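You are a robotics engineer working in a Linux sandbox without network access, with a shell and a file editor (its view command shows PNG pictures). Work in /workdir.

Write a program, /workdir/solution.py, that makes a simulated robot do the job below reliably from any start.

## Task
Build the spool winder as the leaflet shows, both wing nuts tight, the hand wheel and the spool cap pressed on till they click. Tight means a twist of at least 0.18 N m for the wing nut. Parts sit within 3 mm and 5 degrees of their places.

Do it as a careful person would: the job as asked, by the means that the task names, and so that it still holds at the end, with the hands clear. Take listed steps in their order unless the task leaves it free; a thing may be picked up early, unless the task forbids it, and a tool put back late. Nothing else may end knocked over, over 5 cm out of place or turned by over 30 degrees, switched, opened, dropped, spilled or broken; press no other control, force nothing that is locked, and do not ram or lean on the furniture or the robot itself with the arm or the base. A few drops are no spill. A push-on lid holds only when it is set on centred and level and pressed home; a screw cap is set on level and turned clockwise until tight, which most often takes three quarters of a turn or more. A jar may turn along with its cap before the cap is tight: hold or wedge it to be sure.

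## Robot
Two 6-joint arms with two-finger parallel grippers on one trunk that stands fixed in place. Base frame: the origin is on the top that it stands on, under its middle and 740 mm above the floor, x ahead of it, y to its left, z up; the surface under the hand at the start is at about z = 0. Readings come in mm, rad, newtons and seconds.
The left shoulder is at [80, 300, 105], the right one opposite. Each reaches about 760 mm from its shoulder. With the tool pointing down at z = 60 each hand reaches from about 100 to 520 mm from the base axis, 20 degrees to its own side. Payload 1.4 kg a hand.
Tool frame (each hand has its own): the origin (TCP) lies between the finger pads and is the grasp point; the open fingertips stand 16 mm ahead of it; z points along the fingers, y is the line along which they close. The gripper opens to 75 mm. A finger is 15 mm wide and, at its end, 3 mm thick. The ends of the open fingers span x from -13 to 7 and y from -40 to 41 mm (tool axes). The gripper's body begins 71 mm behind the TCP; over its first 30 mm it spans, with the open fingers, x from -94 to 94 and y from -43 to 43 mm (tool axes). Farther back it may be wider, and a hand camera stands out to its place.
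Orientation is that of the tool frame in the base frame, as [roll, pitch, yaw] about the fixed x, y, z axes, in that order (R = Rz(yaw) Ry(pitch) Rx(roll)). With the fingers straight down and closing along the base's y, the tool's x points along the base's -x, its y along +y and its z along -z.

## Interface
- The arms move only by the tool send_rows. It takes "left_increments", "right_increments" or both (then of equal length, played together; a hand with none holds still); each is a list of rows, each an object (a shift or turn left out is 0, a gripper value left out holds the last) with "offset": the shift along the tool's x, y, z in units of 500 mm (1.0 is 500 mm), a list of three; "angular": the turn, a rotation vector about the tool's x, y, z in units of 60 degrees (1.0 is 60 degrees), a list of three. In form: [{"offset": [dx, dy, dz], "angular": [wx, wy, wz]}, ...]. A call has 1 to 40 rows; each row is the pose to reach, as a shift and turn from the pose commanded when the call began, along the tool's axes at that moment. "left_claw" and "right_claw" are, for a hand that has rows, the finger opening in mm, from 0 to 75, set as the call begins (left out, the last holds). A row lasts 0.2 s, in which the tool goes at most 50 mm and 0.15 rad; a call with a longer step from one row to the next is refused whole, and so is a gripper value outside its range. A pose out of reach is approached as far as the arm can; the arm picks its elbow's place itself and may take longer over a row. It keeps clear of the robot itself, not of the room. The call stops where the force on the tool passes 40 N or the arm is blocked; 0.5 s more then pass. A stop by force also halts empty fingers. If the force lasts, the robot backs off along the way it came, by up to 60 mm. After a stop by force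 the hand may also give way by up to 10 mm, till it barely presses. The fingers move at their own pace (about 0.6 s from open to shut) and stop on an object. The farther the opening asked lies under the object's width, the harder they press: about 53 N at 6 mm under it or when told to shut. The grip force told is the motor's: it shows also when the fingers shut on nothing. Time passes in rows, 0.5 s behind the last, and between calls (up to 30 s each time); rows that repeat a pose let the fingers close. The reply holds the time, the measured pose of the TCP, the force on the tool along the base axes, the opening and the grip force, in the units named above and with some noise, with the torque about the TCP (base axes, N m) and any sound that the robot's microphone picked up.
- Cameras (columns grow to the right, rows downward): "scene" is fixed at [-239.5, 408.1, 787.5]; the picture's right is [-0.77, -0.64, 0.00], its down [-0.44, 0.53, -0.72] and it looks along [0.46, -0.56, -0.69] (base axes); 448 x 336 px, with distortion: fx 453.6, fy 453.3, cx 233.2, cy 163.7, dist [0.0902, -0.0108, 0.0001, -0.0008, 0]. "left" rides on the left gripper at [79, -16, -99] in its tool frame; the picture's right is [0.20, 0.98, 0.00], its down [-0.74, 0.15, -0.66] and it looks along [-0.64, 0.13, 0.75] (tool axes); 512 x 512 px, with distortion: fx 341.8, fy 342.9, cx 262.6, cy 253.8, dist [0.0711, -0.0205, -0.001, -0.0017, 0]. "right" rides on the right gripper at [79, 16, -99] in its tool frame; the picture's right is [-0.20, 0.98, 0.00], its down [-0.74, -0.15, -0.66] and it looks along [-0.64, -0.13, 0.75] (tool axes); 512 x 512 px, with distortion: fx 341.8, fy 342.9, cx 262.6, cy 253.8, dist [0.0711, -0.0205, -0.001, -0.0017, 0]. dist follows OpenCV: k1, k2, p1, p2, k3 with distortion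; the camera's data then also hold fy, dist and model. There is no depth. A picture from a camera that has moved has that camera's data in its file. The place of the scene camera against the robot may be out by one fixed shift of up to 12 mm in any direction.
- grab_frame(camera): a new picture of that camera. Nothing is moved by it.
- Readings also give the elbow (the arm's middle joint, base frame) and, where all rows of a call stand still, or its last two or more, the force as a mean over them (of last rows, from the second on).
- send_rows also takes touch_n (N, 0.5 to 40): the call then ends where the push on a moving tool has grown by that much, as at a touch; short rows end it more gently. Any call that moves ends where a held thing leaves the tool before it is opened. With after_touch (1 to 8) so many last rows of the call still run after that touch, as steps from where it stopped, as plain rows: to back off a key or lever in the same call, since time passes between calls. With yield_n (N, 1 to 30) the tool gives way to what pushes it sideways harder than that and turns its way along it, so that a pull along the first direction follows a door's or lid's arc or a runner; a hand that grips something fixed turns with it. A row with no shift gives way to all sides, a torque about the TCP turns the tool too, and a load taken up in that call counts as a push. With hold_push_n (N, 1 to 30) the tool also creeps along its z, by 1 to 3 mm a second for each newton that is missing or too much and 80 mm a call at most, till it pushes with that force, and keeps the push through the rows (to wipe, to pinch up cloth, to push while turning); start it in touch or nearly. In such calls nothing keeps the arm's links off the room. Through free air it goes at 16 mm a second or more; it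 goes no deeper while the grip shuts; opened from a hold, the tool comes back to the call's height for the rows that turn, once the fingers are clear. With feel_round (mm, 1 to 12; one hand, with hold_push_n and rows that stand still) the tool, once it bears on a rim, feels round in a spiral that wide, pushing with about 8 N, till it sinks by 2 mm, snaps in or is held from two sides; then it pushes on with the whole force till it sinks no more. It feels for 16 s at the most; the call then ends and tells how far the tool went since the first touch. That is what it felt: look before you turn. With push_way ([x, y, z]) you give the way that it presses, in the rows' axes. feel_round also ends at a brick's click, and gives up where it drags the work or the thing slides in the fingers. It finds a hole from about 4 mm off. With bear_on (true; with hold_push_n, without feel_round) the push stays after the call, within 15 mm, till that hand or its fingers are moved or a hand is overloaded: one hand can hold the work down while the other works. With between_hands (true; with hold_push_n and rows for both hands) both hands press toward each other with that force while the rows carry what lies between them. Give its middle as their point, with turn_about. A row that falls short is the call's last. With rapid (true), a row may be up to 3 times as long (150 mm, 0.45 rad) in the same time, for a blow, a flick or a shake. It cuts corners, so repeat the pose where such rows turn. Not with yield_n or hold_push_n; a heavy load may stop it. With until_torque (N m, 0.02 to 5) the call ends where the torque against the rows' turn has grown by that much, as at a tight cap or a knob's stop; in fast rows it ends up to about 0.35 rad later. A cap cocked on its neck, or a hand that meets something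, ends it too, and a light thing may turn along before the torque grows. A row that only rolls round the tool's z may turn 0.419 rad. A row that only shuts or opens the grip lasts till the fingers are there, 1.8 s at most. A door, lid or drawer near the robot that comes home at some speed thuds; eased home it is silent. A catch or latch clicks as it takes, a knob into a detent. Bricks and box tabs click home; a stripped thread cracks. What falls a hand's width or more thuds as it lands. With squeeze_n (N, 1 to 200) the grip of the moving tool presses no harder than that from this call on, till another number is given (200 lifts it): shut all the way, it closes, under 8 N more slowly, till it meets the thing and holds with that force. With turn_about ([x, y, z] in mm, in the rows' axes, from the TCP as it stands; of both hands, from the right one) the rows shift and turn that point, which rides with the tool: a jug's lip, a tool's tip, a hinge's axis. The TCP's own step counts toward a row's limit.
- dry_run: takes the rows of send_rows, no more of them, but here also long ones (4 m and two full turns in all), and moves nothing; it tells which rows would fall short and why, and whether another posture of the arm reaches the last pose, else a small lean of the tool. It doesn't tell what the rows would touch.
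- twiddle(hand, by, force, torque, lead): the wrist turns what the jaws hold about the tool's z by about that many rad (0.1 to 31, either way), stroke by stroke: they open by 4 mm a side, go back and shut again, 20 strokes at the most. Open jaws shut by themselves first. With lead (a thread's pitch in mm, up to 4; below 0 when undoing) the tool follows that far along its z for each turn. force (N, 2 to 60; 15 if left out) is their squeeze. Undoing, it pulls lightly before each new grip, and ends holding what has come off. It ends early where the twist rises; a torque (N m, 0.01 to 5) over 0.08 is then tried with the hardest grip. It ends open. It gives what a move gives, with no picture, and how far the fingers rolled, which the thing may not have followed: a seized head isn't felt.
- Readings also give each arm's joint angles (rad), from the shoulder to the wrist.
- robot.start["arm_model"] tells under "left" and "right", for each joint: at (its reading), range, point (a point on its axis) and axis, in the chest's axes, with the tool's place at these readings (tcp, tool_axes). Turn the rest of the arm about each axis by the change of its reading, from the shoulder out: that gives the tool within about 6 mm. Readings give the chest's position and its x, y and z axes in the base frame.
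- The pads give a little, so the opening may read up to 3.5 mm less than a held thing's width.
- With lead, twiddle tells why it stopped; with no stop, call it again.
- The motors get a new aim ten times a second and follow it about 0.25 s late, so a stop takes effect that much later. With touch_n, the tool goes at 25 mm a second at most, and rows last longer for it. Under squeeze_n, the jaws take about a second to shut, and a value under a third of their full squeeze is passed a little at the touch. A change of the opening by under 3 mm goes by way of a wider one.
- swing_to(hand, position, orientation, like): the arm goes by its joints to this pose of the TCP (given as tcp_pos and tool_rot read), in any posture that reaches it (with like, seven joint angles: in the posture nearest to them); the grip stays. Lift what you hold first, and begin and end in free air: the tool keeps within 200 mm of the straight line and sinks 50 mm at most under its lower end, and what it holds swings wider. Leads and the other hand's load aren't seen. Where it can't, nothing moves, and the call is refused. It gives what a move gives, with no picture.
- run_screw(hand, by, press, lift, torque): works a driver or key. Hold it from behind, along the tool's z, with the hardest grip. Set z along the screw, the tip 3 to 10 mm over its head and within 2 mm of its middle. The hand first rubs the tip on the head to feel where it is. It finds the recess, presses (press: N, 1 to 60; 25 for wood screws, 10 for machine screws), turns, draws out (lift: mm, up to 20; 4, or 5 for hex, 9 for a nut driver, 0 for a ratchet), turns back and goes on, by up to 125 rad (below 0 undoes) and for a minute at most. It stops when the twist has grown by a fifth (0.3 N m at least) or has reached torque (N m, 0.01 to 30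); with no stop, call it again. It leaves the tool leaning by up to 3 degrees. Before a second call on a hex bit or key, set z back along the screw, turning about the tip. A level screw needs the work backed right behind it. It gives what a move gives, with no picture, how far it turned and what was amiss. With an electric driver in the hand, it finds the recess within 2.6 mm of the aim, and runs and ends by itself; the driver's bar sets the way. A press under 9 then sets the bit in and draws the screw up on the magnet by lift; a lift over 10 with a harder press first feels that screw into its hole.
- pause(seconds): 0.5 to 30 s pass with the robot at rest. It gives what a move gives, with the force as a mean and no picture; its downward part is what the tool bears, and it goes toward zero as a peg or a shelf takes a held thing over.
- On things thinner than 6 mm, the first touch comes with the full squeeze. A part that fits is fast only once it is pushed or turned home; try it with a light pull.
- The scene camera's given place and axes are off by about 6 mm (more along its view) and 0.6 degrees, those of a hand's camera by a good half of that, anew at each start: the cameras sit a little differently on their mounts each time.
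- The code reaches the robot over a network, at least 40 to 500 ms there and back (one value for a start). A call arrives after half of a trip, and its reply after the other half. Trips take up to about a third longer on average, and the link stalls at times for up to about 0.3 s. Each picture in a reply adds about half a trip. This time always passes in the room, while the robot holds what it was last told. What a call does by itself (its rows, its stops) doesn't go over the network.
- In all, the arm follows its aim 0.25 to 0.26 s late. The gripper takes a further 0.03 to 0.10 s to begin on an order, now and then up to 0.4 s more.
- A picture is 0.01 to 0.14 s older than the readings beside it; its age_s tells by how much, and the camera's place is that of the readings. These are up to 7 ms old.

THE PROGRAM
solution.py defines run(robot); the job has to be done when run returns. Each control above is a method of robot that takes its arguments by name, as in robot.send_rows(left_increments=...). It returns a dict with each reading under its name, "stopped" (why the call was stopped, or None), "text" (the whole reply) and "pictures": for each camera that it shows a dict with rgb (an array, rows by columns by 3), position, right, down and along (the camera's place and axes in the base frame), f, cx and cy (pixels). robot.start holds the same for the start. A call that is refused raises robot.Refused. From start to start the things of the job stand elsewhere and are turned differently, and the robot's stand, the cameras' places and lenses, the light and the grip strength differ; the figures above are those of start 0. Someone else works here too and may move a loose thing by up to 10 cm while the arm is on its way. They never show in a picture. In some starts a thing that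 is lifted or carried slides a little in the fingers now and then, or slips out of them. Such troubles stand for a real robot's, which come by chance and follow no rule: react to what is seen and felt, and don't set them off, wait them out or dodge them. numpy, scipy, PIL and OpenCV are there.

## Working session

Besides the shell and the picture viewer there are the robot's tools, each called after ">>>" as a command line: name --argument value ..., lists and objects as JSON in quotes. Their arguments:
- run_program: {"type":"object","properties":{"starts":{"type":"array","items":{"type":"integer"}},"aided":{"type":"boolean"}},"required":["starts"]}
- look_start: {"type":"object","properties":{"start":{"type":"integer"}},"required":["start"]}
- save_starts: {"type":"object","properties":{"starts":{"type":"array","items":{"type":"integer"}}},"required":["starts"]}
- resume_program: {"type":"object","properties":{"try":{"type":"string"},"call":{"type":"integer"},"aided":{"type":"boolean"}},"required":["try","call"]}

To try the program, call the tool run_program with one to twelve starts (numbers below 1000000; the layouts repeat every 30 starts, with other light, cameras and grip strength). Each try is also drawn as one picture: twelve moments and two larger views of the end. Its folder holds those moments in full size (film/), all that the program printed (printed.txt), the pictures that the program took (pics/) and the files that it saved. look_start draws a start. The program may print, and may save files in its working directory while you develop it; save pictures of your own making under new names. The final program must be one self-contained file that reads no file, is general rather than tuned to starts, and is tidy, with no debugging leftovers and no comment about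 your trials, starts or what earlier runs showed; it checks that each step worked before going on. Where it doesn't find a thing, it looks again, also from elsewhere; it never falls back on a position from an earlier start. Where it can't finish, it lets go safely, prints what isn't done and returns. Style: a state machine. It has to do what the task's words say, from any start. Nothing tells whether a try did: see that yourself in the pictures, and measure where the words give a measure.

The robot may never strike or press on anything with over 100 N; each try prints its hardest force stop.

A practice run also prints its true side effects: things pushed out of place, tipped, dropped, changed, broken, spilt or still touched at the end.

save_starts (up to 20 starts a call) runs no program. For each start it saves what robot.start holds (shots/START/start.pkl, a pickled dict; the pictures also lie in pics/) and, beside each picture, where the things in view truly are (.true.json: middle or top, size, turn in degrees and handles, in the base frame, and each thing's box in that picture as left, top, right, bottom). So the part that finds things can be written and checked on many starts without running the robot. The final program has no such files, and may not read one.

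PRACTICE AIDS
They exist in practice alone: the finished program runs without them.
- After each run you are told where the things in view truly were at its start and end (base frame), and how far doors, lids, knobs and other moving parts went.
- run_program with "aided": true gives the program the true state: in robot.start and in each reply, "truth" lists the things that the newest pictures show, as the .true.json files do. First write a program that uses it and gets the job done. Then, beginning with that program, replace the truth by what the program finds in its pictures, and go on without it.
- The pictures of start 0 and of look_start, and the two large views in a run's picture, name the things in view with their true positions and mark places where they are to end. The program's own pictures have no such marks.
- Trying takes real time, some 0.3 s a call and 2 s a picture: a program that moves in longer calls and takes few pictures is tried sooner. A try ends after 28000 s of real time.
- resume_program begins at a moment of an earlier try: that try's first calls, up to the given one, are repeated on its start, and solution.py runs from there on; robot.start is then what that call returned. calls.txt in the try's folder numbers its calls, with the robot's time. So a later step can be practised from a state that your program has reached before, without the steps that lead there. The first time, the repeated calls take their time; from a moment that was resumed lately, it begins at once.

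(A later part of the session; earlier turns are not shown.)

```bash
cd /workdir; cat src/c_shapes.py src/e_arm.py
```

```text
# ---------------------------------------------------------------- the parts


@dataclass(frozen=True)
class Solid:
    """An upright prism over a rounded rectangle; a bore is only its mouth, at `top`."""
    half_x: float
    half_y: float
    corner: float
    bottom: float
    top: float
    x: float = 0.0
    y: float = 0.0
    chamfer: float = 0.0
    colour: str = ""
    bore: bool = False
    crisp: bool = True

    def outside(self, points):
        """Distance of points from the outline, seen from above; negative inside."""
        gap = np.abs(points[..., :2] - (self.x, self.y)) - (self.half_x - self.corner, self.half_y - self.corner)
        dx, dy = gap[..., 0], gap[..., 1]
        return np.hypot(np.maximum(dx, 0), np.maximum(dy, 0)) + np.minimum(np.maximum(dx, dy), 0) - self.corner

    def distance(self, points):
        return np.maximum(self.outside(points), np.maximum(points[..., 2] - self.top, self.bottom - points[..., 2]))

    @lru_cache(maxsize=None)
    def outline(self):
        """Points round the outline at z = 0, and their outward normals."""
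        points, normals = [], []
        inner = np.array([self.half_x - self.corner, self.half_y - self.corner, 0])
        count = int(np.clip(1.3 * self.corner, 5, 16)) if self.corner > 1.5 else 0
        corners = [inner * signs for signs in ((1, 1, 0), (-1, 1, 0), (-1, -1, 0), (1, -1, 0), (1, 1, 0))]
        for quarter in range(4):
            for i in range(count):
                normals.append(rz((quarter + (i + 0.5) / count) * np.pi / 2)[:, 0])
                points.append(corners[quarter] + self.corner * normals[-1])
            side = corners[quarter + 1] - corners[quarter]
            steps = int(2.5 * np.sqrt(norm(side)))
            for i in range(steps):
                normals.append(rz((quarter + 1) * np.pi / 2)[:, 0])
                points.append(corners[quarter] + self.corner * normals[-1] + side * (i + 0.5) / steps)
        return np.array(points) + (self.x, self.y, 0), np.array(normals)


def disc(radius, bottom, top, **more):
    return Solid(radius, radius, radius, bottom, top, **more)


def bore(radius, level, x=0.0, y=0.0):
    return disc(radius, level, level, x=x, y=y, bore=True)


@dataclass(frozen=True, eq=False)
class Kind:
    name: str
    colour: str
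    solids: tuple
    period: float = 0.0     # turn after which it looks the same; 0 if it is round
    teeth: int = 0

    @cached_property
    def height(self):
        return max(solid.top for solid in self.solids)

    @cached_property
    def radius(self):
        return max(norm(solid.outline()[0]).max() for solid in self.solids)

    @cached_property
    def skin(self):
        """Points round the lower and upper rims of its solids."""
        return np.vstack([solid.outline()[0][::3] + level * UP
                          for solid in self.solids if not solid.bore for level in (solid.bottom, solid.top)])


PLATE, ROW = 14.0, 18.0
AXLE_X, STUD_X, POST_Y = (-56.0, -16.0, 18.0, 52.0), (-100.0, 100.0), -38.0
HOLDER_X, SPARE_HOLE_X = (-31.0, 1.0, 33.0, 65.0), -65.0

BASE = Kind("base", "slate", (
    Solid(114.8, 53.8, 6, 0, PLATE), bore(5.05, PLATE, 0, POST_Y), *(bore(4.05, PLATE, x, ROW) for x in AXLE_X),
    *(disc(2.8, PLATE, 44.8, x=x, y=ROW, chamfer=0.9, colour="steel") for x in STUD_X)), period=2 * np.pi)
HOLDER = Kind("axle holder", "white", (
    Solid(82.9, 15.9, 4, 0, 14), bore(5.45, 14, SPARE_HOLE_X), *(bore(4.5, 14, x) for x in HOLDER_X)), period=np.pi)
AXLE = Kind("axle", "steel", (disc(3.95, 0, 34, chamfer=1),))
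CRANK = Kind("crank gear", "red", (
    disc(27.5, 0, 10, crisp=False), disc(6.9, 10, 25), Solid(4.6, 4.6, 0, 25, 36, chamfer=0.4)),
    period=np.pi / 2, teeth=26)
SMALL_IDLER = Kind("small idler", "yellow", (
    disc(15.5, 0, 10, crisp=False), disc(8.1, 10.2, 14.7, chamfer=0.4), bore(4.3, 14.7), bore(4.3, 0)), teeth=14)
LARGE_IDLER = Kind("large idler", "green", (
    disc(21.5, 0, 10, crisp=False), disc(8.1, 10.2, 14.7, chamfer=0.4), bore(4.3, 14.7), bore(4.3, 0)), teeth=20)
SPINDLE = Kind("spindle gear", "blue", (
    disc(15.5, 0, 10, crisp=False), disc(6.9, 10, 58.8, chamfer=1), disc(4, 58.8, 66.7, chamfer=1)), teeth=14)
PILLAR = Kind("pillar", "white", (disc(8, 0, 15.5, chamfer=0.4), bore(3.3, 15.5)))
BRIDGE = Kind("bridge", "white", (
    Solid(110.7, 12.85, 4, 0, 7.9), *(bore(3.35, 7.9, x) for x in STUD_X),
    *(bore(r, 7.9, x) for r, x in zip((7.6, 4.6, 4.6, 7.6), AXLE_X)),
    Solid(3, 9, 0, 7, 7.91, x=-79, colour="red", crisp=False)), period=2 * np.pi)
NUT = Kind("wing nut", "steel", (
    disc(6.9, 0, 7, chamfer=1.3), bore(3.35, 7), bore(3.35, 0),
    *(Solid(half, 1.6, 0, low, high, x=side * x, crisp=False) for side in (-1, 1)
      for half, low, high, x in ((2, 3, 7, 9), (3, 7, 11, 10.6), (2.4, 11, 15.5, 12.9)))), period=np.pi)
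COLLAR = Kind("collar", "orange", (disc(18, 0, 7.5, chamfer=0.4), bore(7.55, 7.5)))
WHEEL = Kind("hand wheel", "dark", (
    disc(28.1, 11.5, 18.8, chamfer=0.6), disc(12, 0, 11.5, crisp=False),
    disc(6.25, 18.8, 41, x=19, chamfer=1, colour="red"),
    *(bore(5.5, 18.8, 18 * np.cos(a), 18 * np.sin(a)) for a in np.arange(1, 6) * np.pi / 3)), period=2 * np.pi)
SPOOL = Kind("spool", "purple", (
    disc(28.9, 24.2, 25.8, chamfer=0.3), disc(28.9, 0, 1.6), disc(15, 1.6, 24.2, crisp=False), bore(7.6, 25.8)))
CAP = Kind("spool cap", "blue", (disc(12.8, 0, 13, chamfer=1.1), bore(4.3, 0)))
POST = Kind("guide post", "green", (
    disc(7.9, 9.8, 47, chamfer=0.4), disc(4.7, 0, 9.8), disc(2.95, 47, 64, chamfer=0.8, colour="steel")))
ROLLER = Kind("guide roller", "yellow", (disc(11, 0, 13.5, chamfer=0.4), bore(3.3, 13.5)))


@dataclass(frozen=True)
class Fall:
    """How a part may lie after a fall, and its width at the level where the fingers then take it.

    `rests` gives, for each lean in degrees, a lean at which it can be let go to come to rest more upright.
    """
    rests: dict
    width: float
    level: float
    roll: float = 0.0


FALLS = {AXLE: Fall({90: 0}, 8, 21), CRANK: Fall({131: 50}, 55, 5), SPINDLE: Fall({100: 15}, 14, 27),
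         SMALL_IDLER: Fall({90: 20, 180: 92}, 31, 5), LARGE_IDLER: Fall({90: 20, 180: 91}, 43, 5),
         PILLAR: Fall({90: 12}, 16, 8), NUT: Fall({90: 8, 123: 33}, 30, 13, np.pi / 2), COLLAR: Fall({90: 20}, 36, 4),
         WHEEL: Fall({152: 58}, 56, 15, np.pi), SPOOL: Fall({90: 20}, 58, 22), CAP: Fall({90: 15, 180: 93}, 26, 7),
         POST: Fall({90: 0}, 16, 30), ROLLER: Fall({90: 15}, 22, 7)}


def leans_of(kind):
    """The leans, in degrees, at which a thing can rest on the bench."""
    return (0, *FALLS[kind].rests) if kind in FALLS else (0,)


@lru_cache(maxsize=None)
def lying(kind, lean):
    """The frame of a part that leans towards x by so many degrees and touches the bench, its middle over the origin."""
    if not lean:
        return np.eye(4)
    axes = ry(lean * DEG) @ rz(FALLS[kind].roll)
    return pose(axes, (-kind.height / 2 * axes[0, 2], 0, -(kind.skin @ axes[2]).min()))


@dataclass(eq=False)
class Body:
    """A thing in the room; its frame has the origin under its middle and z up its axis."""
    kind: Kind
    frame: np.ndarray

    @property
    def place(self):
        return self.frame[:3, 3]

    @property
    def middle(self):
        return apply(self.frame, self.kind.height / 2 * UP)

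    @property
    def lean(self):
        return min(leans_of(self.kind), key=lambda lean: abs(np.cos(lean * DEG) - self.frame[2, 2]))

    def turned(self, turn, pivot):
        return Body(self.kind, pose(rz(turn), pivot) @ shift(*-pivot) @ self.frame)

    def distance(self, points):
        local = apply(inverse(self.frame), points)
        return np.min([solid.distance(local) for solid in self.kind.solids if not solid.bore], 0)

    def hides(self, points, eye, margin):
        """Which points are behind this body, grown by the margin."""
        inward = inverse(self.frame)
        points, eye = apply(inward, points), apply(inward, eye)
        hidden = np.zeros(len(points), bool)
        rise = eye[2] - points[:, 2] + 1e-9
        for solid in self.kind.solids:
            if not solid.bore:
                enter = np.clip((solid.bottom - margin - points[:, 2]) / rise, 0, 1)
                leave = np.clip((solid.top + margin - solid.chamfer * (margin < 0) - points[:, 2]) / rise, 0, 1)
                way = eye[:2] - points[:, :2]
                nearest = (((solid.x, solid.y) - points[:, :2]) * way).sum(1) / ((way * way).sum(1) + 1e-9)
                nearest = np.clip(nearest, np.minimum(enter, leave), np.maximum(enter, leave))
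                crossing = points[:, :2] + np.array([enter, nearest, leave])[..., None] * way
                hidden |= (enter != leave) & (solid.outside(crossing).min(0) < margin)
        return hidden

    def edges(self, eye):
        """Points and directions of the edges that face the eye."""
        eye = apply(inverse(self.frame), eye)
        points, tangents = [], []
        for solid in self.kind.solids:
            if not solid.crisp:
                continue
            rim, normals = solid.outline()
            along = np.cross(UP, normals)
            facing = ((eye - rim) * normals).sum(1)
            inset = np.where(facing > 0, 1, facing + eye[2] - solid.top < 0)[:, None] * solid.chamfer
            points.append(rim - inset * normals + (solid.top - solid.chamfer + inset) * UP)
            tangents.append(along)
            if solid.bore:
                continue
            front = facing * (solid.top - solid.bottom) > 1.2 * norm(eye - rim)
            points.append(rim[front] + solid.bottom * UP)
            tangents.append(along[front])
            towards = (eye - (solid.x, solid.y, 0)) * (1, 1, 0)
            if solid.corner == solid.half_x and norm(towards) > 1.5 * solid.corner:
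                count = int(0.7 * (solid.top - solid.bottom) * norm(towards) / norm(eye))
                levels = np.linspace(solid.bottom, solid.top - solid.chamfer, count + 2)[1:-1, None] * UP
                for angle in np.arccos(solid.corner / norm(towards)) * np.array([1, -1]):
                    points.append((solid.x, solid.y, 0) + solid.corner * rz(angle) @ unit(towards) + levels)
                    tangents.append(np.tile(np.sign(angle) * UP, (count, 1)))
        return apply(self.frame, np.vstack(points)), np.vstack(tangents) @ self.frame[:3, :3].T


def visible(view, points, body, others):
    seen = view.sees(view.project(points)) & ~body.hides(points, view.eye, -0.3)
    sight = unit(body.place - view.eye)
    for other in others:
        size = body.kind.radius + body.kind.height + other.kind.radius + other.kind.height
        if norm(np.cross(other.place - view.eye, sight)) < size:
            seen &= ~other.hides(points, view.eye, 1.0) | (other.distance(points) < 1.0)
    return seen


def fit(view, body, spread, others=(), axes=np.eye(3), search=np.zeros((1, 3))):
    """Moves a body's frame onto its edges in a picture; also gives the share of edges that were found.

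    It first takes the best of the shifts in `search`; `spread` tells how far it may then
    shift along, and turn about, each of the given axes.
    """
    image = view.light()
    middle = apply(body.frame, min(body.kind.height / 2, 15) * UP)
    about = pose(axes, middle)
    stiffness = np.maximum(spread, 1e-6) ** -2.0
    start, change, moved, share = np.zeros(6), np.zeros(6), body, 0.0
    for reach in (0, 3, 2, 2):
        points, tangents = moved.edges(view.eye)
        seen = visible(view, points, moved, others)
        if seen.sum() < 8:
            return body.frame, 0.0
        points = points[seen]
        pixels, normals = edge_normals(view, points, tangents[seen])
        push = ((view.project(points + 0.01 * np.eye(3)[:, None]) - pixels) * normals).sum(2).T / 0.01
        slopes = np.hstack([push @ axes, np.cross(points - middle, push) @ axes])
        if reach:
            offset, contrast = find_edges(image, pixels, normals, reach)
            trust = ramp(contrast, 0, 0.2) ** 2 / (1 + (2 * offset / reach) ** 2) ** 2
            change += np.linalg.solve((slopes.T * trust) @ slopes + np.diag(stiffness),
                                      slopes.T @ (trust * offset) - stiffness * change)
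            share = np.mean((np.abs(offset) < 1.0) & (contrast > 0.08))
        else:
            offsets = search @ slopes[:, :3].T
            far = np.ceil(np.abs(offsets).max()) + 1
            profiles = np.tanh(edge_profiles(image, pixels, normals, far) / 0.4)
            support = profiles[np.arange(len(points)), np.round(2 * (offsets + far) + 1).astype(int)].mean(1)
            start[:3] = search[np.argmax(support * (1 - 0.01 * norm(search)))]
        moved = Body(body.kind, about @ twist(start + change) @ inverse(about) @ body.frame)
    return moved.frame, share


def track(view, body, pivot, others):
    """Like fit, for a large flat body that may also have slid a little or turned about a pivot."""
    spread = (2, 2, 0.4, 0.001, 0.001, 0.01)
    best = fit(view, body, spread, others, search=shifts_within(3, 0.5))
    for turn in sorted(np.arange(-12, 12.1, 1.5) * DEG, key=abs):
        if best[1] < 0.6:
            turned = body.turned(turn, pivot)
            turned.frame, _ = fit(view, turned, spread, others, search=shifts_within(10, 1))
            best = max(best, fit(view, turned, spread, others), key=lambda result: result[1])
    return best


def joined(whole, kind, seat):
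    """The kind that results when a part is added at a seat; what can turn is taken as a blurred disc."""
    solids = []
    for solid in kind.solids:
        if solid.bore and not solid.top:
            continue
        if kind is not BRIDGE and not solid.corner:
            solid = disc(norm(solid.outline()[0]).max(), solid.bottom, solid.top, crisp=False)
        x, y, z = apply(seat, (solid.x, solid.y, 0))
        solids.append(replace(solid, x=x, y=y, bottom=solid.bottom + z, top=solid.top + z,
                              colour=solid.colour or kind.colour))
    return replace(whole, solids=whole.solids + tuple(solids))


# ---------------------------------------------------------------- moving an arm

STIFFNESS = np.array([80, 80, 80, 10, 10, 10]) * 1e3
FRICTION_LAG = np.array([5, 12, 10, 7, 8, 8]) * 1e-3
SHAKE = np.array([14, 24, -22, 22, 22, 22]) * 1e-3
WRIST = np.array([0, 0, 0, 1, 1, 0])


class Setback(Exception):
    """A step did not go as planned."""


class NoWay(Setback):
    """A motion could not be planned, and nothing has moved."""


def grip(yaw, tilt=0.0):
    """Tool axes with a level line between the fingers, leaning forward by the tilt."""
    return rz(yaw) @ ry(-tilt) @ DOWN


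def around(hand, radius, bearing, z, tilt=0.0, yaw=0.0):
    """Tool pose about the foot of an arm; angles in degrees, positive towards the other arm."""
    bearing, yaw = -SIDE[hand] * bearing * DEG, -SIDE[hand] * yaw * DEG
    return pose(grip(bearing + yaw, tilt * DEG), ROOT[hand] + rz(bearing) @ (radius, 0, z))


class Arm:
    """One arm. Its joints stick, so it leads them when it moves and shakes them out when it stops."""

    def __init__(self, robot, hand):
        self.robot, self.hand, self.model = robot, hand, ArmModel(hand)
        self.clicked = False
        self.take(robot.start)
        self.aim, self.adrift = self.q, True

    def take(self, reply):
        self.reply, self.q = self.listen(reply), read_joints(reply, self.hand)

    def listen(self, reply):
        self.clicked |= any(sound in reply["text"] for sound in ("snap", "click"))
        return reply

    @property
    def tool(self):
        return self.model.tool(self.q)

    @property
    def opening(self):
        return self.reply[self.hand + "_gripper_width"]

    @property
    def twist(self):
        """Torque in N m with which the tool is held back from turning clockwise."""
        return self.reply[self.hand + "_torque"][2]

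    def margin(self, tool):
        q = self.model.joints(tool)
        return -1.0 if q is None else min((q - JOINT_LOW).min(), (JOINT_HIGH - q).min())

    def joints(self, tool):
        if self.margin(tool) < -0.05:
            raise NoWay("a pose is out of reach")
        return self.model.joints(tool)

    def swing(self, q):
        """Goes to joint angles outright, which also settles any doubt about the present aim."""
        target = forward(self.hand, q)
        try:
            self.take(self.robot.swing_to(
                hand=self.hand, position=target[:3, 3].tolist(), like=np.insert(q, 2, 0).tolist(),
                orientation=Rotation.from_matrix(target[:3, :3]).as_euler("xyz").tolist()))
            self.aim, self.adrift = q, False
        except self.robot.Refused:
            self.play([q, q])

    def play(self, waypoints, opening=None, **options):
        """Runs through joint angles, one row each unless a step is too long for that."""
        poses, last = [forward(self.hand, self.aim)], self.aim
        pace = 3 if options.get("rapid") else 1
        for q in np.clip(waypoints, JOINT_LOW + 0.01, JOINT_HIGH - 0.01):
            speeds = np.array([jacobian(self.hand, at) @ (q - last) for at in np.linspace(last, q, 3)])
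            count = int(max(norm(speeds[:, :3]).max() / 44, norm(speeds[:, 3:]).max() / 0.135) / pace) + 1
            poses += [forward(self.hand, at) for at in np.linspace(last, q, count + 1)[1:]]
            last = q
        self.aim = last
        for first in range(1, len(poses), 40):
            steps = [inverse(poses[first - 1]) @ target for target in poses[first:first + 40]]
            order = {self.hand + "_increments": [
                {"offset": (step[:3, 3] / 500).tolist(), "angular": (rotvec(step) / (60 * DEG)).tolist()}
                for step in steps]}
            if opening is not None and first == 1:
                order[self.hand + "_claw"] = float(np.clip(opening, 0, FULLY_OPEN))
            self.take(self.robot.send_rows(**order, **options))
            if self.reply["stopped"] or "short" in self.reply["text"] or "out of reach" in self.reply["text"]:
                self.aim, self.adrift = self.q, True
                raise Setback(self.reply["stopped"] or "the arm fell short")

    def set_fingers(self, opening):
        self.play([self.aim] * 2, opening)

    def raised(self, height):
        """The tool pose straight above the present one, by the height or by as much of it as can be reached."""
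        tools = [shift(z=z) @ self.tool for z in np.linspace(height, 0, 6)]
        return next((tool for tool in tools if self.margin(tool) > 0.04), self.tool)

    def follow(self, tools, lead=1.0):
        """Joint angles through tool poses after the first, each led by the lag that friction will take back."""
        path = np.array([self.joints(tool) for tool in tools])
        return list(path[1:] + lead * FRICTION_LAG * np.clip(np.diff(path, axis=0) * (len(path) - 1) / 0.006, -1, 1))

    def line(self, target, step=20.0, start=None, lead=1.0):
        start = self.tool if start is None else start
        way, turn = target[:3, 3] - start[:3, 3], rotvec(target[:3, :3] @ start[:3, :3].T)
        count = int(max(norm(way) / step, norm(turn) / 0.12)) + 1
        return self.follow([pose(rot(turn * t) @ start[:3, :3], start[:3, 3] + way * t)
                            for t in np.linspace(0, 1, count + 1)], lead)

    def shake(self, q, which=1, rows=10):
        """A dying shake, after which the joints rest at their aim and not beside it."""
        return [q + which * SHAKE * size * (-1) ** i for i, size in enumerate(np.linspace(1, 0.2, rows))] + [q]

    def go(self, target, step=20.0):
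        self.play(self.line(target, step) + self.shake(self.joints(target), 0.85, 8))

    def bearing_down(self, q, force):
        """The aim with which the arm, held up at these joint angles, presses straight down."""
        return q - force * jacobian(self.hand, q + self.model.errors[:6])[2] / STIFFNESS

    def look(self):
        picture = self.listen(self.robot.grab_frame(camera=self.hand))["pictures"][self.hand]
        return View(picture, self.hand, self.q, self.opening).locate(self.model)
```

```bash
cd /workdir; cat src/f_room.py src/g_plan.py
```

```text
# ---------------------------------------------------------------- keeping clear of things

TRAVEL_LEVEL = 100.0
ANY_TURN = tuple(np.arange(-180, 180, 15) * DEG)
ROBOT_PARTS = [Body(Kind("mast", "", (disc(55, 0, 38), disc(39, 0, 110), disc(28, 0, 700, x=-10))), np.eye(4)),
               *(Body(Kind("arm foot", "", (disc(38, 0, 75), Solid(42, 108, 0, 0, 5))), shift(*root))
                 for root in ROOT.values())]
KEEP_OUT = Solid(34, 100, 0, 0, 44)     # the box round the foot of an arm that the robot will not enter


@lru_cache(maxsize=None)
def hand_points(opening):
    """Points on the skin of the fingers, and of the palm and camera, in the tool frame."""
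    fingers = [(x, side * (opening / 2 + y), z)
               for z in (16, 8, 0, -8, -16, -22, -28, -36, -47, -62)
               for x in np.linspace(6.5, 0.92 * z - 21, 7 if z < 8 else 3)
               for y in (0, np.interp(z, (-62, -16, 16), (30, 9, 3))) for side in (1, -1)]
    palm = [(x, y, z) for y in np.linspace(-44, 44, 7)
            for x, z in [(x, -71) for x in range(-94, 30, 15)] + [(50, -95), (72, -105), (90, -87), (106, -105),
                                                                  (-94, -101), (-80, -166), (-80, -240)]]
    return np.array(fingers), np.array(palm, float)


def own_clearance(arm, tool, opening):
    """Room between the hand and the two arms, both as it is and as the robot reckons it."""
    fingers, palm = hand_points(round(opening))
    q = arm.joints(tool)
    reckoned = apply(forward(arm.hand, q), np.vstack([fingers, palm]))
    least = min(KEEP_OUT.distance(reckoned - ROOT["left" if tool[1, 3] > 0 else "right"]).min(),
                norm(reckoned[:, :2] - ROOT[arm.hand][:2] * (1, -1)).min() - 94)
    groups = fingers, palm[palm[:, 0] < 40], [(86, -20 * SIDE[arm.hand], -120)]
    points, needed = np.vstack(groups), np.repeat([41, 32, 50], [len(group) for group in groups])
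    for angles in (q, q + arm.model.errors[:6]):
        frames = links(arm.hand, angles)
        local = apply(inverse(frames[1]) @ frames[-1] @ FLANGE_TO_TOOL, points)
        least = min(least, (norm(local - np.clip(local[:, 2:], 0, 264) * UP) - needed).min())
    return least


class Room:
    """What is known to stand on the bench: modelled bodies, and a height map of everything else."""

    def __init__(self, views, bodies):
        self.bodies, grid = bodies, ground_grid(BENCH_AREA)
        evidence = mosaic(views, "bench", 0.0, BENCH_AREA)
        apart = np.min([solid.outside(apply(inverse(body.frame), grid))
                        for body in bodies + ROBOT_PARTS for solid in body.kind.solids], 0)
        bare = cv2.medianBlur(np.uint8((evidence > 0.05) | (apart < 14)), 7)
        self.open_bench = cv2.erode(bare, np.ones((15, 15), np.uint8)) > 0
        covered = cv2.medianBlur(np.uint8((evidence < -0.6) & (apart > 22)), 7) > 0
        heights = np.zeros(covered.shape, np.float32)
        heights[covered] = self.carve(grid[covered], views)
        # Where the bench is hidden from a line across it up to its far edge, a leaflet leans over it.
        behind = np.cumprod(bare[::-1] == 0, 0)[::-1] * np.maximum.accumulate(covered, 0)
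        foot = behind.argmax(0)
        across = np.min([np.abs(foot - np.roll(foot, by)) for by in (-4, 4)], 0) < 3
        heights = np.where(behind, across * np.minimum(2 * CELL * np.cumsum(behind * covered, 0), 270), heights)
        # The sides of these things are uncertain, so the map has a wide, a middling and a narrow layer.
        self.heights = np.dstack([cv2.morphologyEx(np.float32(heights), change, np.ones((1, size), np.uint8))
                                  for change, size in ((cv2.MORPH_DILATE, 9), (cv2.MORPH_DILATE, 3), (cv2.MORPH_ERODE, 5))])

    @staticmethod
    def carve(cells, views):
        """How high each cell may be built up, since no picture shows the bench through it."""
        heights = np.full(len(cells), 8.0)
        for level in range(8, 72, 8):
            solid = np.flatnonzero(heights == level)
            for view in views:
                pixels = view.project(cells[solid] + level * UP)
                seen = np.flatnonzero(view.sees(pixels))
                solid = np.delete(solid, seen[likeness("bench", tints(view, pixels[seen])) > 0.9])
            heights[solid] += 8
        return heights

    def clearance(self, points, ignore=()):
        """Least distance of points from anything but the bare bench."""
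        height = sample(self.heights, (points[:, 1::-1] - BENCH_AREA[0, ::-1]) / CELL, cv2.INTER_NEAREST)
        least = np.where(height > 0, np.maximum(0.5 * (points[:, 2:] - height), (3, 1.2, 0)), 50).min()
        for body in self.bodies + ROBOT_PARTS:
            if body not in ignore and norm(points[:, :2] - body.place[:2]).min() < body.kind.radius + 75:
                least = min(least, body.distance(points).min())
        return least

    def hand_clearance(self, tools, opening, ignore=()):
        """Room left round the hand at some tool poses; the palm is given a wider berth than the fingers."""
        fingers, palm = (np.vstack([apply(tool, points) for tool in tools]) for points in hand_points(round(opening)))
        return min(self.clearance(fingers, ignore), self.clearance(palm, ignore) / 2, palm[:, 2].min() - 3)

    def others(self, *bodies):
        return [body for body in self.bodies if body not in bodies]

    def carried_by(self, body):
        """The axles that stand in a holder."""
        return [other for other in self.bodies if (body.kind, other.kind) == (HOLDER, AXLE) and other.place[2] > 2]

    def put(self, body, frame):
        """Notes a body at a new place, turned as little as its symmetry allows, with all that it carries."""
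        if body.kind.period and not body.lean and frame[2, 2] > 0.9:
            turn = yaw_of(frame) - yaw_of(body.frame)
            frame = frame @ pose(rz(wrap(turn, body.kind.period) - turn))
        for rider in self.carried_by(body):
            rider.frame = frame @ inverse(body.frame) @ rider.frame
        body.frame, self.bodies = frame, self.others(body) + [body]

    def account_for(self, body):
        """Takes a body that has been recognised late out of the height map."""
        self.heights[body.distance(ground_grid(BENCH_AREA)) < 20] = 0

    def free_spots(self, part, lean):
        """For each place on the bare bench, the frames in which a part could be put down there at a lean."""
        grid = ground_grid(BENCH_AREA) + UP
        free = self.open_bench & (np.min([body.distance(grid) for body in self.others(part) + ROBOT_PARTS], 0) > 20)
        for x, y in product(range(150, 460, 50), range(-550, 310, 50)):
            frames = [upright(x, y, 0, turn) @ lying(part.kind, lean) for turn in ANY_TURN]
            cells = [((apply(frame, part.kind.skin)[:, :2] - BENCH_AREA[0]) / CELL).astype(int) for frame in frames]
            frames = [frame for frame, under in zip(frames, cells) if free[tuple(under.T)].all()]
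            if frames:
                yield frames

    def aloft(self, arm, tool, opening, load):
        """A pose from which the arm can travel, as straight above the given one as it can reach."""
        points = np.vstack([*hand_points(round(opening)), load])
        out = (tool[:3, 3] - ROOT[arm.hand]) * (1, 1, 0)
        ways = sorted(product((0, 15, 30, 60, 100, 150), (0, 5, 10, 15, 22, 30, 40, -20), (0, 40, 80)),
                      key=lambda way: way[0] + 0.7 * abs(way[1]) + way[2])
        for pull, lean, ahead in ways:
            axes = rot(lean * DEG * np.cross(unit(out), UP)) @ tool[:3, :3]
            raised = pose(axes, tool[:3, 3] + pull * np.sign(300 - norm(out)) * unit(out) + (ahead, 0, 0))
            raised[2, 3] = max(TRAVEL_LEVEL - (points @ axes[2]).min(), tool[2, 3])
            if (arm.margin(raised) > 0.08 and own_clearance(arm, raised, opening) > 17
                    and self.clearance(apply(raised, points)) > 6):
                return raised
        raise NoWay("there is no room to raise the hand")

    def route(self, arm, target, opening, load=np.zeros((0, 3))):
        """Joint angles that lead up, across and down to the target; `load` are points of a held part."""
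        points = np.vstack([*hand_points(round(opening)), load])
        start, end = (self.aloft(arm, tool, opening, load) for tool in (arm.tool, target))
        for radii, ahead in product(((0, 900), (220, 400), (250, 330), (190, 190)), (-np.inf, 200)):
            corners = [arm.joints(start)]
            for tool in (start, end):
                out = (tool[:3, 3] - ROOT[arm.hand]) * (1, 1, 0)
                aside = shift(*(np.clip(norm(out), *radii) - norm(out)) * unit(out)) @ tool
                aside[0, 3] = max(aside[0, 3], ahead)
                if norm(aside[:3, 3] - tool[:3, 3]) > 1 and arm.margin(aside) > 0.05:
                    corners.append(arm.joints(aside))
            corners.append(arm.joints(end))
            passed = [arm.model.tool(q) for a, b in zip(corners, corners[1:])
                      for q in np.linspace(a, b, int(8 * np.abs(b - a).max()) + 1)]
            if (self.clearance(np.vstack([apply(tool, points) for tool in passed])) > 3
                    and min(own_clearance(arm, tool, opening) for tool in passed) > 11):
                return arm.line(start, 30) + corners[1:] + arm.line(target, 35, end)
        raise NoWay("there is no clear way across the bench")


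# ---------------------------------------------------------------- the leaflet, and how to hold each part

TILTS = tuple(np.array([10, 0, 18, 26, -10, 33, -17, 40, -24, 46, -30, -36]) * DEG)
PINCH = -42 * DEG       # the tilt at which the very tips get a part away from the foot of the arm


@dataclass(frozen=True)
class Hold:
    """Where the fingers take a part: its width there, and the height down to which they reach."""
    width: float
    low: float
    turns: tuple = ANY_TURN

    def tool(self, turn, tilt):
        """The tool in the frame of the part; a leaning finger grips near its lower corner."""
        x = 3 * np.clip(tilt / (20 * DEG), -1, 1)
        place = (self.low + (5.5 - abs(x)) * np.sin(abs(tilt))) * UP + (tilt == PINCH) * rz(turn) @ (6, 0, -1.5)
        return pose(grip(turn, tilt), place) @ shift(-x, 0, -16)

    @property
    def wide(self):
        return min(self.width + 14, FULLY_OPEN)

    @property
    def loose(self):
        return self.width + 9


@dataclass(frozen=True)
class LyingHold(Hold):
    """Takes a part that lies as in the frame `rest` across its axis, at the level `low` along that axis."""
    rest: np.ndarray = None

    def tool(self, turn, tilt):
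        tip = pose(grip(turn, tilt), apply(self.rest, self.low * UP)) @ shift(z=4)
        tip[2, 3] = max(tip[2, 3], 0.5 + 5.5 * np.sin(abs(tilt)))
        return inverse(self.rest) @ tip @ shift(z=-16)


HOLDS = {AXLE: Hold(8, 15), CRANK: Hold(14, 12.5), SMALL_IDLER: Hold(31, 2), LARGE_IDLER: Hold(43, 2),
         SPINDLE: Hold(14, 19), PILLAR: Hold(16, 3), BRIDGE: Hold(26, 1.8, (0, np.pi)),
         NUT: Hold(14, 2, (0, np.pi)), COLLAR: Hold(36, 1.8), WHEEL: Hold(56, 7),
         SPOOL: Hold(58, 16), CAP: Hold(26, 3), POST: Hold(16, 22), ROLLER: Hold(22, 1.8)}


@dataclass(frozen=True)
class Step:
    """One part and its seat on the base. Its underside first meets something at the level `mouth`."""
    kind: Kind
    x: float
    y: float
    z: float
    mouth: float
    turns: tuple = ANY_TURN
    clicks: bool = False

    @property
    def nudge(self):
        """The turn that may free the part where it hangs."""
        return 0.8 * np.pi / self.kind.teeth if self.kind.teeth else (0.6 if self.kind is BRIDGE else 10) * DEG

    def frame(self, turn, level=None):
        return upright(self.x, self.y, self.z if level is None else level, turn)

    def way(self, turn):
        """Frames on the base through which the part gets to its seat."""
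        if self.kind is NUT:
            return [self.frame(turn, self.mouth + HOVER)] + [self.frame(turn + BACK_TURN - by, self.mouth - 2)
                                                             for by in np.linspace(0, FIRST_STROKE, 10)]
        return [self.frame(turn, level) for level in np.linspace(self.mouth + HOVER, self.z, 3)]


AXLE_TOP, STUD_TOP, BRIDGE_TOP, SHAFT_TOP = 38.0, 44.8, 37.9, 72.8
HOVER = 15.0
FIRST_STROKE = 135 * DEG
BACK_TURN = 25 * DEG    # of the first stroke, kept in hand to get a nut off its stud again
PAST_WINGS = 42.0       # opening with which the fingers pass the wings of a nut
WING_TIPS = Hold(30, 2)
LEAFLET = (*(Step(AXLE, x, ROW, 4, PLATE) for x in AXLE_X),
           *(Step(kind, x, ROW, PLATE, AXLE_TOP) for kind, x in zip((CRANK, SMALL_IDLER, LARGE_IDLER, SPINDLE), AXLE_X)),
           *(Step(PILLAR, x, ROW, PLATE, STUD_TOP) for x in STUD_X),
           Step(BRIDGE, 0, ROW, 30, SHAFT_TOP, turns=(0,)),
           *(Step(NUT, x, ROW, BRIDGE_TOP, STUD_TOP) for x in STUD_X),
           Step(COLLAR, AXLE_X[3], ROW, BRIDGE_TOP, SHAFT_TOP),
           Step(WHEEL, AXLE_X[0], ROW, 40, 50, turns=(), clicks=True),
           Step(SPOOL, AXLE_X[3], ROW, 45.7, SHAFT_TOP),
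           Step(CAP, AXLE_X[3], ROW, SHAFT_TOP, 80.7, clicks=True),
           Step(POST, 0, POST_Y, 4.2, PLATE),
           Step(ROLLER, 0, POST_Y, 51.2, 68.2))


@dataclass
class Move:
    """A way to take a part somewhere: `grasp` is the tool in the part's frame, `way` the frames it passes."""
    cost: float = np.inf
    arm: Arm = None
    part: Body = None
    hold: Hold = None
    grasp: np.ndarray = None
    way: list = None


def cheapest(moves):
    return min(moves, key=lambda move: move.cost, default=Move())


def lowered_to(frame):
    return [shift(z=height) @ frame for height in (30, 15, 0)]


class Planner:
    """Chooses arm, grasp and turn for a part; `failed` are tool poses that did not work before."""

    def __init__(self, room, arms, part, failed=()):
        self.room, self.arms, self.part, self.failed = room, arms, part, failed
        self.hold, self.known = HOLDS[part.kind], {}
        if part.lean:
            fall = FALLS[part.kind]
            self.hold = LyingHold(fall.width, fall.level, (0, np.pi), lying(part.kind, part.lean))

    def awkwardness(self, arm, way, grasp, opening):
        """Cost of the postures along a way; infinite if one is out of reach or touches something."""
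        tools = [frame @ grasp for frame in way]
        key = arm.hand, opening, len(way), (tools[-1].round(3) + 0.0).tobytes()
            self.known[key] = np.inf
            margin = min(arm.margin(tool) for tool in tools) if arm.margin(tools[-1]) > 0.08 else 0
            if margin > 0.08:
                own = min(own_clearance(arm, tool, opening) for tool in tools)
                clearance = self.room.hand_clearance(tools, opening, (self.part,)) if own > 0 else 0
                if clearance > 0.5:
                    self.known[key] = (np.mean([arm.model.joints(tool)[5] for tool in (tools[0], tools[-1])]) ** 2 / 2
                                       + 4 * ramp(margin, 0.35, 0.08) + 5 * ramp(clearance, 6, 0) / clearance
                                       + 24 * ramp(own, 20, 0) ** 2
                                       + 6 * sum(np.allclose(tools[-1][:3, :3], bad[:3, :3], atol=0.3)
                                                 and norm(tools[-1][:3, 3] - bad[:3, 3]) < 15 for bad in self.failed))

    def carrying(self, arm, grasp, ways):
        """The best of some ways for a part that is held with this grasp."""
        return cheapest(Move(self.awkwardness(arm, way, grasp, self.hold.loose), arm, self.part, self.hold, grasp, way)
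                        for way in ways)

    def direct(self, start, ways, tilts=TILTS):
        best = Move()
        for tilt, arm, turn in product(tilts, self.arms, self.hold.turns):
            grasp, cost = self.hold.tool(turn, tilt), ((tilt - TILTS[0]) / (14 * DEG)) ** 2
            if cost < best.cost:
                cost += 0.5 * self.awkwardness(arm, lowered_to(start), grasp, self.hold.wide)
            if cost < best.cost:
                move = self.carrying(arm, grasp, ways)
                best = cheapest([best, replace(move, cost=move.cost + cost)])
        return best

    def spots(self, lean, goal):
        """For each free place, the ways down to it; places between the part and its goal come first."""
        spots = sorted(self.room.free_spots(self.part, lean),
                       key=lambda frames: norm(norm(frames[0][:3, 3] - np.array([goal, self.part.place]))))
        return [[lowered_to(frame) for frame in frames] for frames in spots]

    def by_way_of_bench(self, ways):
        """The first of two moves, for a part that cannot go any of the ways in one."""
        options = []
        for spot in self.spots(self.part.lean, ways[0][-1][:3, 3]):
            for ends in [spot] if self.hold.turns == ANY_TURN else [[way] for way in spot[::3]]:
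                first = self.direct(self.part.frame, ends, (*TILTS, PINCH))
                second = self.direct(first.way[-1], ways) if first.arm else first
                if second.arm:
                    options.append(replace(first, cost=first.cost + 2 * second.cost))
            if len(options) >= 6:
                break
        return cheapest(options)

    def detour(self, ways):
        """A move to another place on the bench that helps the part on: one that rights it, or else shifts it."""
        if self.part.lean:
            ways = sum(self.spots(FALLS[self.part.kind].rests[self.part.lean], ways[0][-1][:3, 3])[:10], [])
            move = self.direct(self.part.frame, ways)
            if move.arm:
                return move
        return self.by_way_of_bench(ways)

    def viewing(self):
        """The best posture from which to look at the part."""
        above = [[shift(z=50) @ self.part.frame]]
        return cheapest(self.carrying(arm, self.hold.tool(turn, TILTS[0]), above)
                        for arm, turn in product(self.arms, ANY_TURN))

    def winding(self, seat):
        """The best half turn, or else quarter turn, in which to wind a nut down to its seat, again and again."""
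        best = Move()
        for quarters, tilt, arm, turn in product((2, 1), sorted(TILTS, key=abs), self.arms, ANY_TURN):
            cost = (tilt / (10 * DEG)) ** 2 + (arm is not self.arms[0]) + 10 * (quarters == 1)
            if cost < best.cost:
                grasp = self.hold.tool(0, tilt)
                way = [seat @ pose(rz(turn - i * np.pi / 14)) for i in range(7 * quarters + 1)]
                cost += self.awkwardness(arm, way, grasp, PAST_WINGS)
                best = cheapest([best, Move(cost, arm, self.part, self.hold, grasp, way)])
        return best
```

```bash
cd /workdir; sed -n 1,330p src/h_job.py
```

```text
# ---------------------------------------------------------------- the job

# Radius, bearing, height, tilt and yaw of the poses from which each arm looks over the bench.
SURVEY = [(390, -45, 175, 15, 0), (390, -15, 175, 15, 0), (390, 15, 175, 15, 0), (390, 45, 175, 15, 0),
          (230, 30, 240, 22, 0), (290, -60, 155, 0, 0), (290, -20, 155, 0, -10), (280, 0, 160, -12, -85),
          (290, 20, 155, 0, 10), (280, 35, 160, -12, 85), (290, 60, 155, 0, 20), (165, 70, 155, 0, 0),
          (180, 35, 145, 0, -105), (165, 25, 155, 0, 0), (165, -25, 155, 0, 0), (180, -35, 145, 0, 105),
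          (165, -70, 155, 0, 0)]
PARKED = (200, -70, 150)
GAP = 4.0               # height over the mouth at which a part is lined up
SEATED = 1.3            # a part is felt to be home when it is less than this above its seat
SEEN_SEATED = 2.2       # the same for what a picture shows
PITCH = 1.0
THREAD = 6.05           # how far a wing nut runs down its stud
TIGHT = 0.33            # N m beyond the twist of a nut that runs freely
MISSES = 4              # tries at the seat after which a part is put down and taken anew
PATIENCE = 260          # effort allowed for one step: 1 for each state and 10 for each setback


class Builder:
    """The state machine. Each state is a method that returns the next one."""

    def __init__(self, robot):
        self.arms, self.troubles = [Arm(robot, hand) for hand in SIDE], (Setback, robot.Refused)
        self.todo = list(LEAFLET)
        self.room = self.base = self.part = self.hold = self.grasp = None
        self.arm, self.holding = self.arms[-1], False
        self.origin = self.spot = None      # where the held part was taken, and where on the bench it is to go
        self.lost = None                    # a thing that has to be looked for
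        self.pending = None                 # how to go on with a part that is to stay on its seat
        self.turn = self.level = self.stroke_end = self.stroke_length = 0.0
        self.effort = self.misses = self.unseen = 0
        self.failed, self.doubted, self.free_twists = [], [], []

    def advance(self, state):
        self.effort += 1
        if self.effort > PATIENCE:
            return self.give_up()
        try:
            return state()
        except self.troubles as trouble:
            print(f"{state.__name__}: {trouble}")
            trace('SETBACK', state.__name__, trouble); self.setbacks = getattr(self, 'setbacks', 0) + 1  # DEV
            self.effort += 10
            return self.recover

    # ------------------------------------------------------------ helpers

    @property
    def step(self):
        return self.todo[0]

    def ways_to_seat(self):
        return [[self.base.frame @ frame for frame in self.step.way(turn)] for turn in self.step.turns]

    def over_seat(self, level, turn=None):
        """The tool pose that holds the part over its seat, with its underside at a level."""
        return self.base.frame @ self.step.frame(self.turn if turn is None else turn, level) @ self.grasp

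    def on_base(self):
        """The frame of the held part on the base."""
        return inverse(self.base.frame) @ self.arm.tool @ inverse(self.grasp)

    def height(self):
        return self.on_base()[2, 3]

    def has_part(self):
        return -5.5 < self.arm.opening - self.hold.width < 2

    def take_hold(self):
        self.arm.set_fingers(0)
        if not self.has_part():
            raise Setback(f"the fingers missed the {self.part.kind.name}")
        self.holding = True

    def check_grip(self):
        self.part.frame = self.arm.tool @ inverse(self.grasp)
        if not self.has_part():
            raise Setback(f"the {self.part.kind.name} slipped out of the fingers")

    def let_go(self):
        arm = self.arm
        arm.set_fingers(max(self.hold.loose, arm.opening + 4))
        self.holding = False
        arm.play(arm.line(arm.raised(35), 8))

    def load(self):
        """Points of what the hand holds, in the tool frame."""
        return apply(inverse(self.grasp), self.part.kind.skin) if self.holding else np.zeros((0, 3))

    def rise(self):
        arm = self.arm
        arm.play(arm.line(self.room.aloft(arm, arm.tool, arm.opening, self.load()), 25))

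    def travel(self, target, opening=None):
        arm = self.arm
        if opening and arm.tool[2, 3] < TRAVEL_LEVEL:
            self.rise()
        route = self.room.route(arm, target, opening or arm.opening, self.load())
        arm.play(route + arm.shake(arm.joints(target), rows=5), opening)

    def park(self):
        self.travel(around(self.arm.hand, *PARKED))

    def change_to(self, arm):
        if arm is not self.arm:
            self.park()
            self.arm = arm

    def see_on_bench(self, view, body):
        """Notes where exactly a picture from close by shows a loose thing."""
        others = self.room.others(body)
        if any(body in self.room.carried_by(other) for other in others):
            frame, share = body.frame, fit(view, body, (0.5, 0.5, 0.3, 0.02, 0.02, 0), others)[1] + 0.06
        else:
            turnable = body.lean > 0 or body.kind.period > 2
            start = settle(body, [view], 60 * DEG)[0] if turnable and body.kind.radius < 50 else body.frame
            frame, share = fit(view, Body(body.kind, start), (3, 3, 0, 0, 0, 0.05 * turnable), others,
                               search=shifts_within(5, 0.5))
        trace('seen', body.kind.name, frame[:3, 3] - body.place, 'turn %.1f' % (norm(rotvec(frame @ inverse(body.frame))) / DEG), round(share, 2)); keep(view, 'approach', Body(body.kind, frame))  # DEV
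        if share < 0.48:
            self.lost = body
            self.doubted.append(replace(body))
            raise Setback(f"the {body.kind.name} is not where it was")
        self.room.put(body, frame)

    def see_base(self, view, *in_front):
        """Follows the base, which slides easily, in a picture taken over the seat."""
        seat = apply(self.base.frame, (self.step.x, self.step.y, 0))
        old = self.base.frame  # DEV
        frame, share = track(view, self.base, seat, [*in_front, *self.room.others(self.base)])
        trace('   base', apply(frame, (self.step.x, self.step.y, 0)) - seat, 'yaw %.2f' % (wrap(yaw_of(frame) - yaw_of(old)) / DEG), 'z %.2f' % frame[2, 3], round(share, 2))  # DEV
        if share < 0.45:
            keep(view, 'baselost', self.base)  # DEV
            self.lost = self.base
            raise Setback("the base is not where it was")
        self.base.frame = frame

    def see_on_seat(self, view, level, reach):
        """The level at which a picture shows the part on the axis of its seat, and the share of its edges."""
        part = Body(self.step.kind, self.base.frame @ self.step.frame(self.turn, level))
        frame, share = fit(view, part, (0.1, 0.1, 2, 0, 0, 0.05 * (part.kind.period > 0)), [self.base],
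                           search=np.arange(-2, reach + 0.1, 0.25)[:, None] * UP)
        trace('   on seat', apply(inverse(self.base.frame @ self.step.frame(0)), frame[:3, 3]), round(share, 2)); keep(view, 'seat', Body(part.kind, frame), self.base)  # DEV
        return (inverse(self.base.frame) @ frame)[2, 3], share

    def find_on_seat(self, level, reach):
        """The level of a part that has been let go on its seat; it is lost if three looks do not show it."""
        view = self.arm.look()
        self.part.frame = self.base.frame @ self.step.frame(self.turn, level)
        self.see_base(view, self.part)
        level, share = self.see_on_seat(view, level, reach)
        self.unseen = self.unseen + 1 if share < 0.33 else 0
        if self.unseen >= 3:
            self.pending, self.lost = None, self.part
        if self.unseen:
            raise Setback(f"the {self.part.kind.name} is not on its seat")
        return level

    def see_in_hand(self, view, level=None):
        """Measures the grasp anew; a part that rests on something is known to be at that level."""
        part, axes = self.part, rz(yaw_of(view.tool @ pose(rz(np.pi / 2))) - np.pi / 2)
        part.frame = view.tool @ inverse(self.grasp)
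        old = part.frame  # DEV
        spread = np.array([1, 0.4, 0.4, 0.003, 0.006, 0.05 * (part.kind in (BRIDGE, WHEEL))])
        if level is not None:
            part.frame, spread[2] = shift(z=level - (inverse(self.base.frame) @ part.frame)[2, 3]) @ part.frame, 0.1
        frame, share = fit(view, part, spread, axes=axes, search=np.arange(-5, 5.1, 0.5)[:, None] * (1, 0, 0))
        trace('   in hand', (frame[:3, 3] - old[:3, 3]) @ axes, rotvec(frame @ inverse(old)) @ axes / DEG, round(share, 2)); keep(view, 'hand', Body(part.kind, frame))  # DEV
        if share > 0.35:
            part.frame, self.grasp = frame, inverse(frame) @ view.tool

    def landing(self):
        """By how much the part would miss the mouth if only the shoulder sank, the gap, and its rates by joint."""
        arm, step = self.arm, self.step
        bottom = (arm.tool @ inverse(self.grasp))[:3, 3]
        rates = jacobian(arm.hand, arm.q + arm.model.errors[:6])
        rates = rates[:3] + np.cross(rates[3:].T, bottom - arm.tool[:3, 3]).T
        miss = bottom - apply(self.base.frame, (step.x, step.y, step.mouth - 0.5))
        return miss - rates[:, 1] * miss[2] / rates[2, 1], miss[2] - 0.5, rates

    def sink(self):
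        """Jiggles the part down, a few mm at a time, till it is home or stays put."""
        arm, before = self.arm, np.inf
        while self.step.z + SEATED < self.height() < before - 1.5:
            before = self.height()
            path = arm.line(self.over_seat(max(before - 6, self.step.z - 3)), 2, lead=0.5)
            arm.play([q + 0.4 * SHAKE * (-1) ** i for i, q in enumerate(path)] + path[-1:])
            trace('   sunk', self.on_base()[:3, 3] - self.step.frame(0)[:3, 3], arm.reply[arm.hand + '_force'])  # DEV

    def stroke(self, start, end, lift=0.0):
        """Joint angles that take the hand round the stud."""
        turns = np.linspace(start, end, int(abs(end - start) / 0.125) + 2)
        return self.arm.follow([self.over_seat(self.level + lift, turn) for turn in turns])

    def screw_to(self, turn, force):
        """Turns the held nut while bearing down on it, and reckons how far down that takes it."""
        self.arm.play([self.arm.bearing_down(q, force) for q in self.stroke(self.turn, turn)])
        self.level, self.turn = max(self.level - PITCH * (self.turn - turn) / (2 * np.pi), self.step.z), turn

    def shift_grasp(self, strokes):
        """Moves the grasp back round the nut; after an odd quarter turn it is on the tips of the wings."""
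        angle = strokes * self.stroke_length
        self.grasp, self.stroke_end = pose(rz(angle)) @ self.grasp, self.stroke_end - angle
        self.hold = HOLDS[NUT] if abs(self.grasp[1, 1]) > 0.5 else WING_TIPS

    def ease_off(self, force):
        self.arm.play([self.arm.bearing_down(self.arm.q, share * force) for share in (0.7, 0.4, 0.15)]
                      + self.arm.shake(self.arm.q, 0.5, 3))

    # ------------------------------------------------------------ finding and choosing

    def survey(self):
        """Looks over the whole bench, calibrates the arms and takes stock."""
        views = []
        for arm in self.arms:
            for spot in SURVEY:
                arm.swing(backward(arm.hand, around(arm.hand, *spot)))
                views.append(arm.look())
            arm.swing(backward(arm.hand, around(arm.hand, *PARKED)))
        models, miss = calibrate(views)
        trace('calibrated', round(miss, 2)); keep_survey(views, models)  # DEV
        if miss > 1.0:
            raise Setback("the pictures of the bench do not agree")
        for arm in self.arms:
            arm.model = models[arm.hand]
        bodies = take_stock(views, [BASE, HOLDER], ROBOT_PARTS, (300, -150, 0))
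        if len(bodies) < 2:
            raise Setback("the base or the axles are not in sight")
        self.base, holder = sorted(bodies, key=lambda body: body.kind is HOLDER)
        bodies += take_stock(views, [step.kind for step in LEAFLET if step.kind is not AXLE],
                             ROBOT_PARTS + bodies, self.base.place)
        self.room = Room(views, bodies + axles_in(holder, views))
        return self.choose

    def search(self):
        """Looks for a thing round the place where it was, and then all over the bench."""
        lost, room, views = self.lost, self.room, [self.arm.look()]
        near = lost.place[:2] + np.array([[-1], [1]]) * (130 + lost.kind.radius)
        lookouts = [(arm, backward(arm.hand, around(arm.hand, *spot))) for arm, spot in product(self.arms, SURVEY)
                    if not self.holding or (arm is self.arm and spot[0] > 200)]
        known = room.others(lost, *room.carried_by(lost)) + ROBOT_PARTS + self.doubted[-3:-1]
        nearest = best_lookouts([arm.model.camera(q) for arm, q in lookouts], ground_grid(near)[::8, ::8])
        for chosen, area in ((nearest, near), (sorted(set(range(len(lookouts))) - set(nearest)), BENCH_AREA)):
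            for arm, q in (lookouts[i] for i in chosen):
                with suppress(NoWay):
                    self.change_to(arm)
                    self.travel(arm.model.tool(q), None if self.holding else FULLY_OPEN)
                    views.append(arm.look())
                    keep(views[-1], 'search')  # DEV
            for found in take_stock(views, [lost.kind], known, lost.place, area, leans_of(lost.kind)):
                trace('found', lost.kind.name, found.place, 'lean', found.lean, 'moved', found.place - lost.place)  # DEV
                room.put(lost, found.frame)
                room.account_for(lost)
                self.lost = None
                return self.recover
        raise Setback(f"the {lost.kind.name} is nowhere to be seen")

    def choose(self):
        """Picks the part, arm and grasp for the next step."""
        if not self.todo:
            return self.finish
        step = self.step
        if not step.turns:
            return self.read_square
        planners = [Planner(self.room, self.arms, body, self.failed)
                    for body in self.room.bodies if body.kind is step.kind]
        if not planners:
            self.lost = Body(step.kind, self.base.frame)
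            return self.search
        ways, self.spot = self.ways_to_seat(), None
        move = cheapest(planner.direct(planner.part.frame, ways) for planner in planners
                        if not planner.part.lean or step.kind in (AXLE, POST))
        if not move.arm:
            move = cheapest(planner.detour(ways) for planner in planners)
            if not move.arm:
                self.lost = planners[0].part
                raise Setback(f"there is no way to take the {step.kind.name} to its seat")
            self.spot = move.way[-1]
        self.change_to(move.arm)
        self.part, self.hold, self.grasp = move.part, move.hold, move.grasp
        self.turn = yaw_of(inverse(self.base.frame) @ move.way[0])
        trace('==', step.kind.name, move.arm.hand, self.part.place, 'lean', self.part.lean, 'cost', round(move.cost, 1), 'tilt', *(round(np.degrees(np.arcsin(-(f @ self.grasp)[2, 0]))) for f in (self.part.frame, move.way[0])), 'turn', round(self.turn / DEG), '' if self.spot is None else f'FERRY {self.spot[:2, 3]}')  # DEV
        return self.approach

    def read_square(self):
        """Looks how the square end of the crank is turned, since the hand wheel has to match it."""
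        step = self.step
        move = Planner(self.room, self.arms, Body(CAP, self.base.frame @ step.frame(0))).viewing()
        if not move.arm:
            raise Setback("there is no way to look at the crank")
        self.change_to(move.arm)
        self.travel(move.way[0] @ move.grasp, FULLY_OPEN)
        view = self.arm.look()
        self.see_base(view)
        turn = square_turn(view, self.base.frame @ step.frame(0, step.mouth))
        trace('square', round(turn / DEG, 1)); keep(view, 'square', Body(CRANK, self.base.frame @ step.frame(turn, PLATE)))  # DEV
        self.todo[0] = replace(step, turns=tuple(turn + np.arange(4) * np.pi / 2))
        return self.choose

    # ------------------------------------------------------------ fetching

    def approach(self):
        """Goes over the part and looks where exactly it is."""
        part, room, before = self.part, self.room, self.part.frame
        self.failed.append(before @ self.grasp)
        self.travel(shift(z=max(42, part.kind.height - self.hold.low + 10)) @ before @ self.grasp, self.hold.wide)
        view = self.arm.look()
        for body in [other for other in room.bodies if part in room.carried_by(other)] + [part]:
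            self.see_on_bench(view, body)
        change = inverse(before) @ part.frame
        if norm(change[:3, 3]) < 4 and norm(rotvec(change)) < 15 * DEG:
            return self.pick
        self.failed.pop()
        return self.choose

    def pick(self):
        arm, part = self.arm, self.part
        arm.go(part.frame @ self.grasp, 12)
        off = arm.tool[:3, 3] - (part.frame @ self.grasp)[:3, 3]
        if off[2] > 3.5:
            raise Setback("the fingers came down on something")
        self.take_hold()
        trace('closed', arm.opening, 'off', off)  # DEV
        self.grasp = inverse(pose(self.grasp[:3, :3].T, apply(inverse(arm.tool), part.place) * (1, 0, 1)))
        self.origin, arm.clicked = part.frame, False
        self.room.bodies.remove(part)
        arm.play(arm.line(shift(z=16) @ arm.tool, 5))
```

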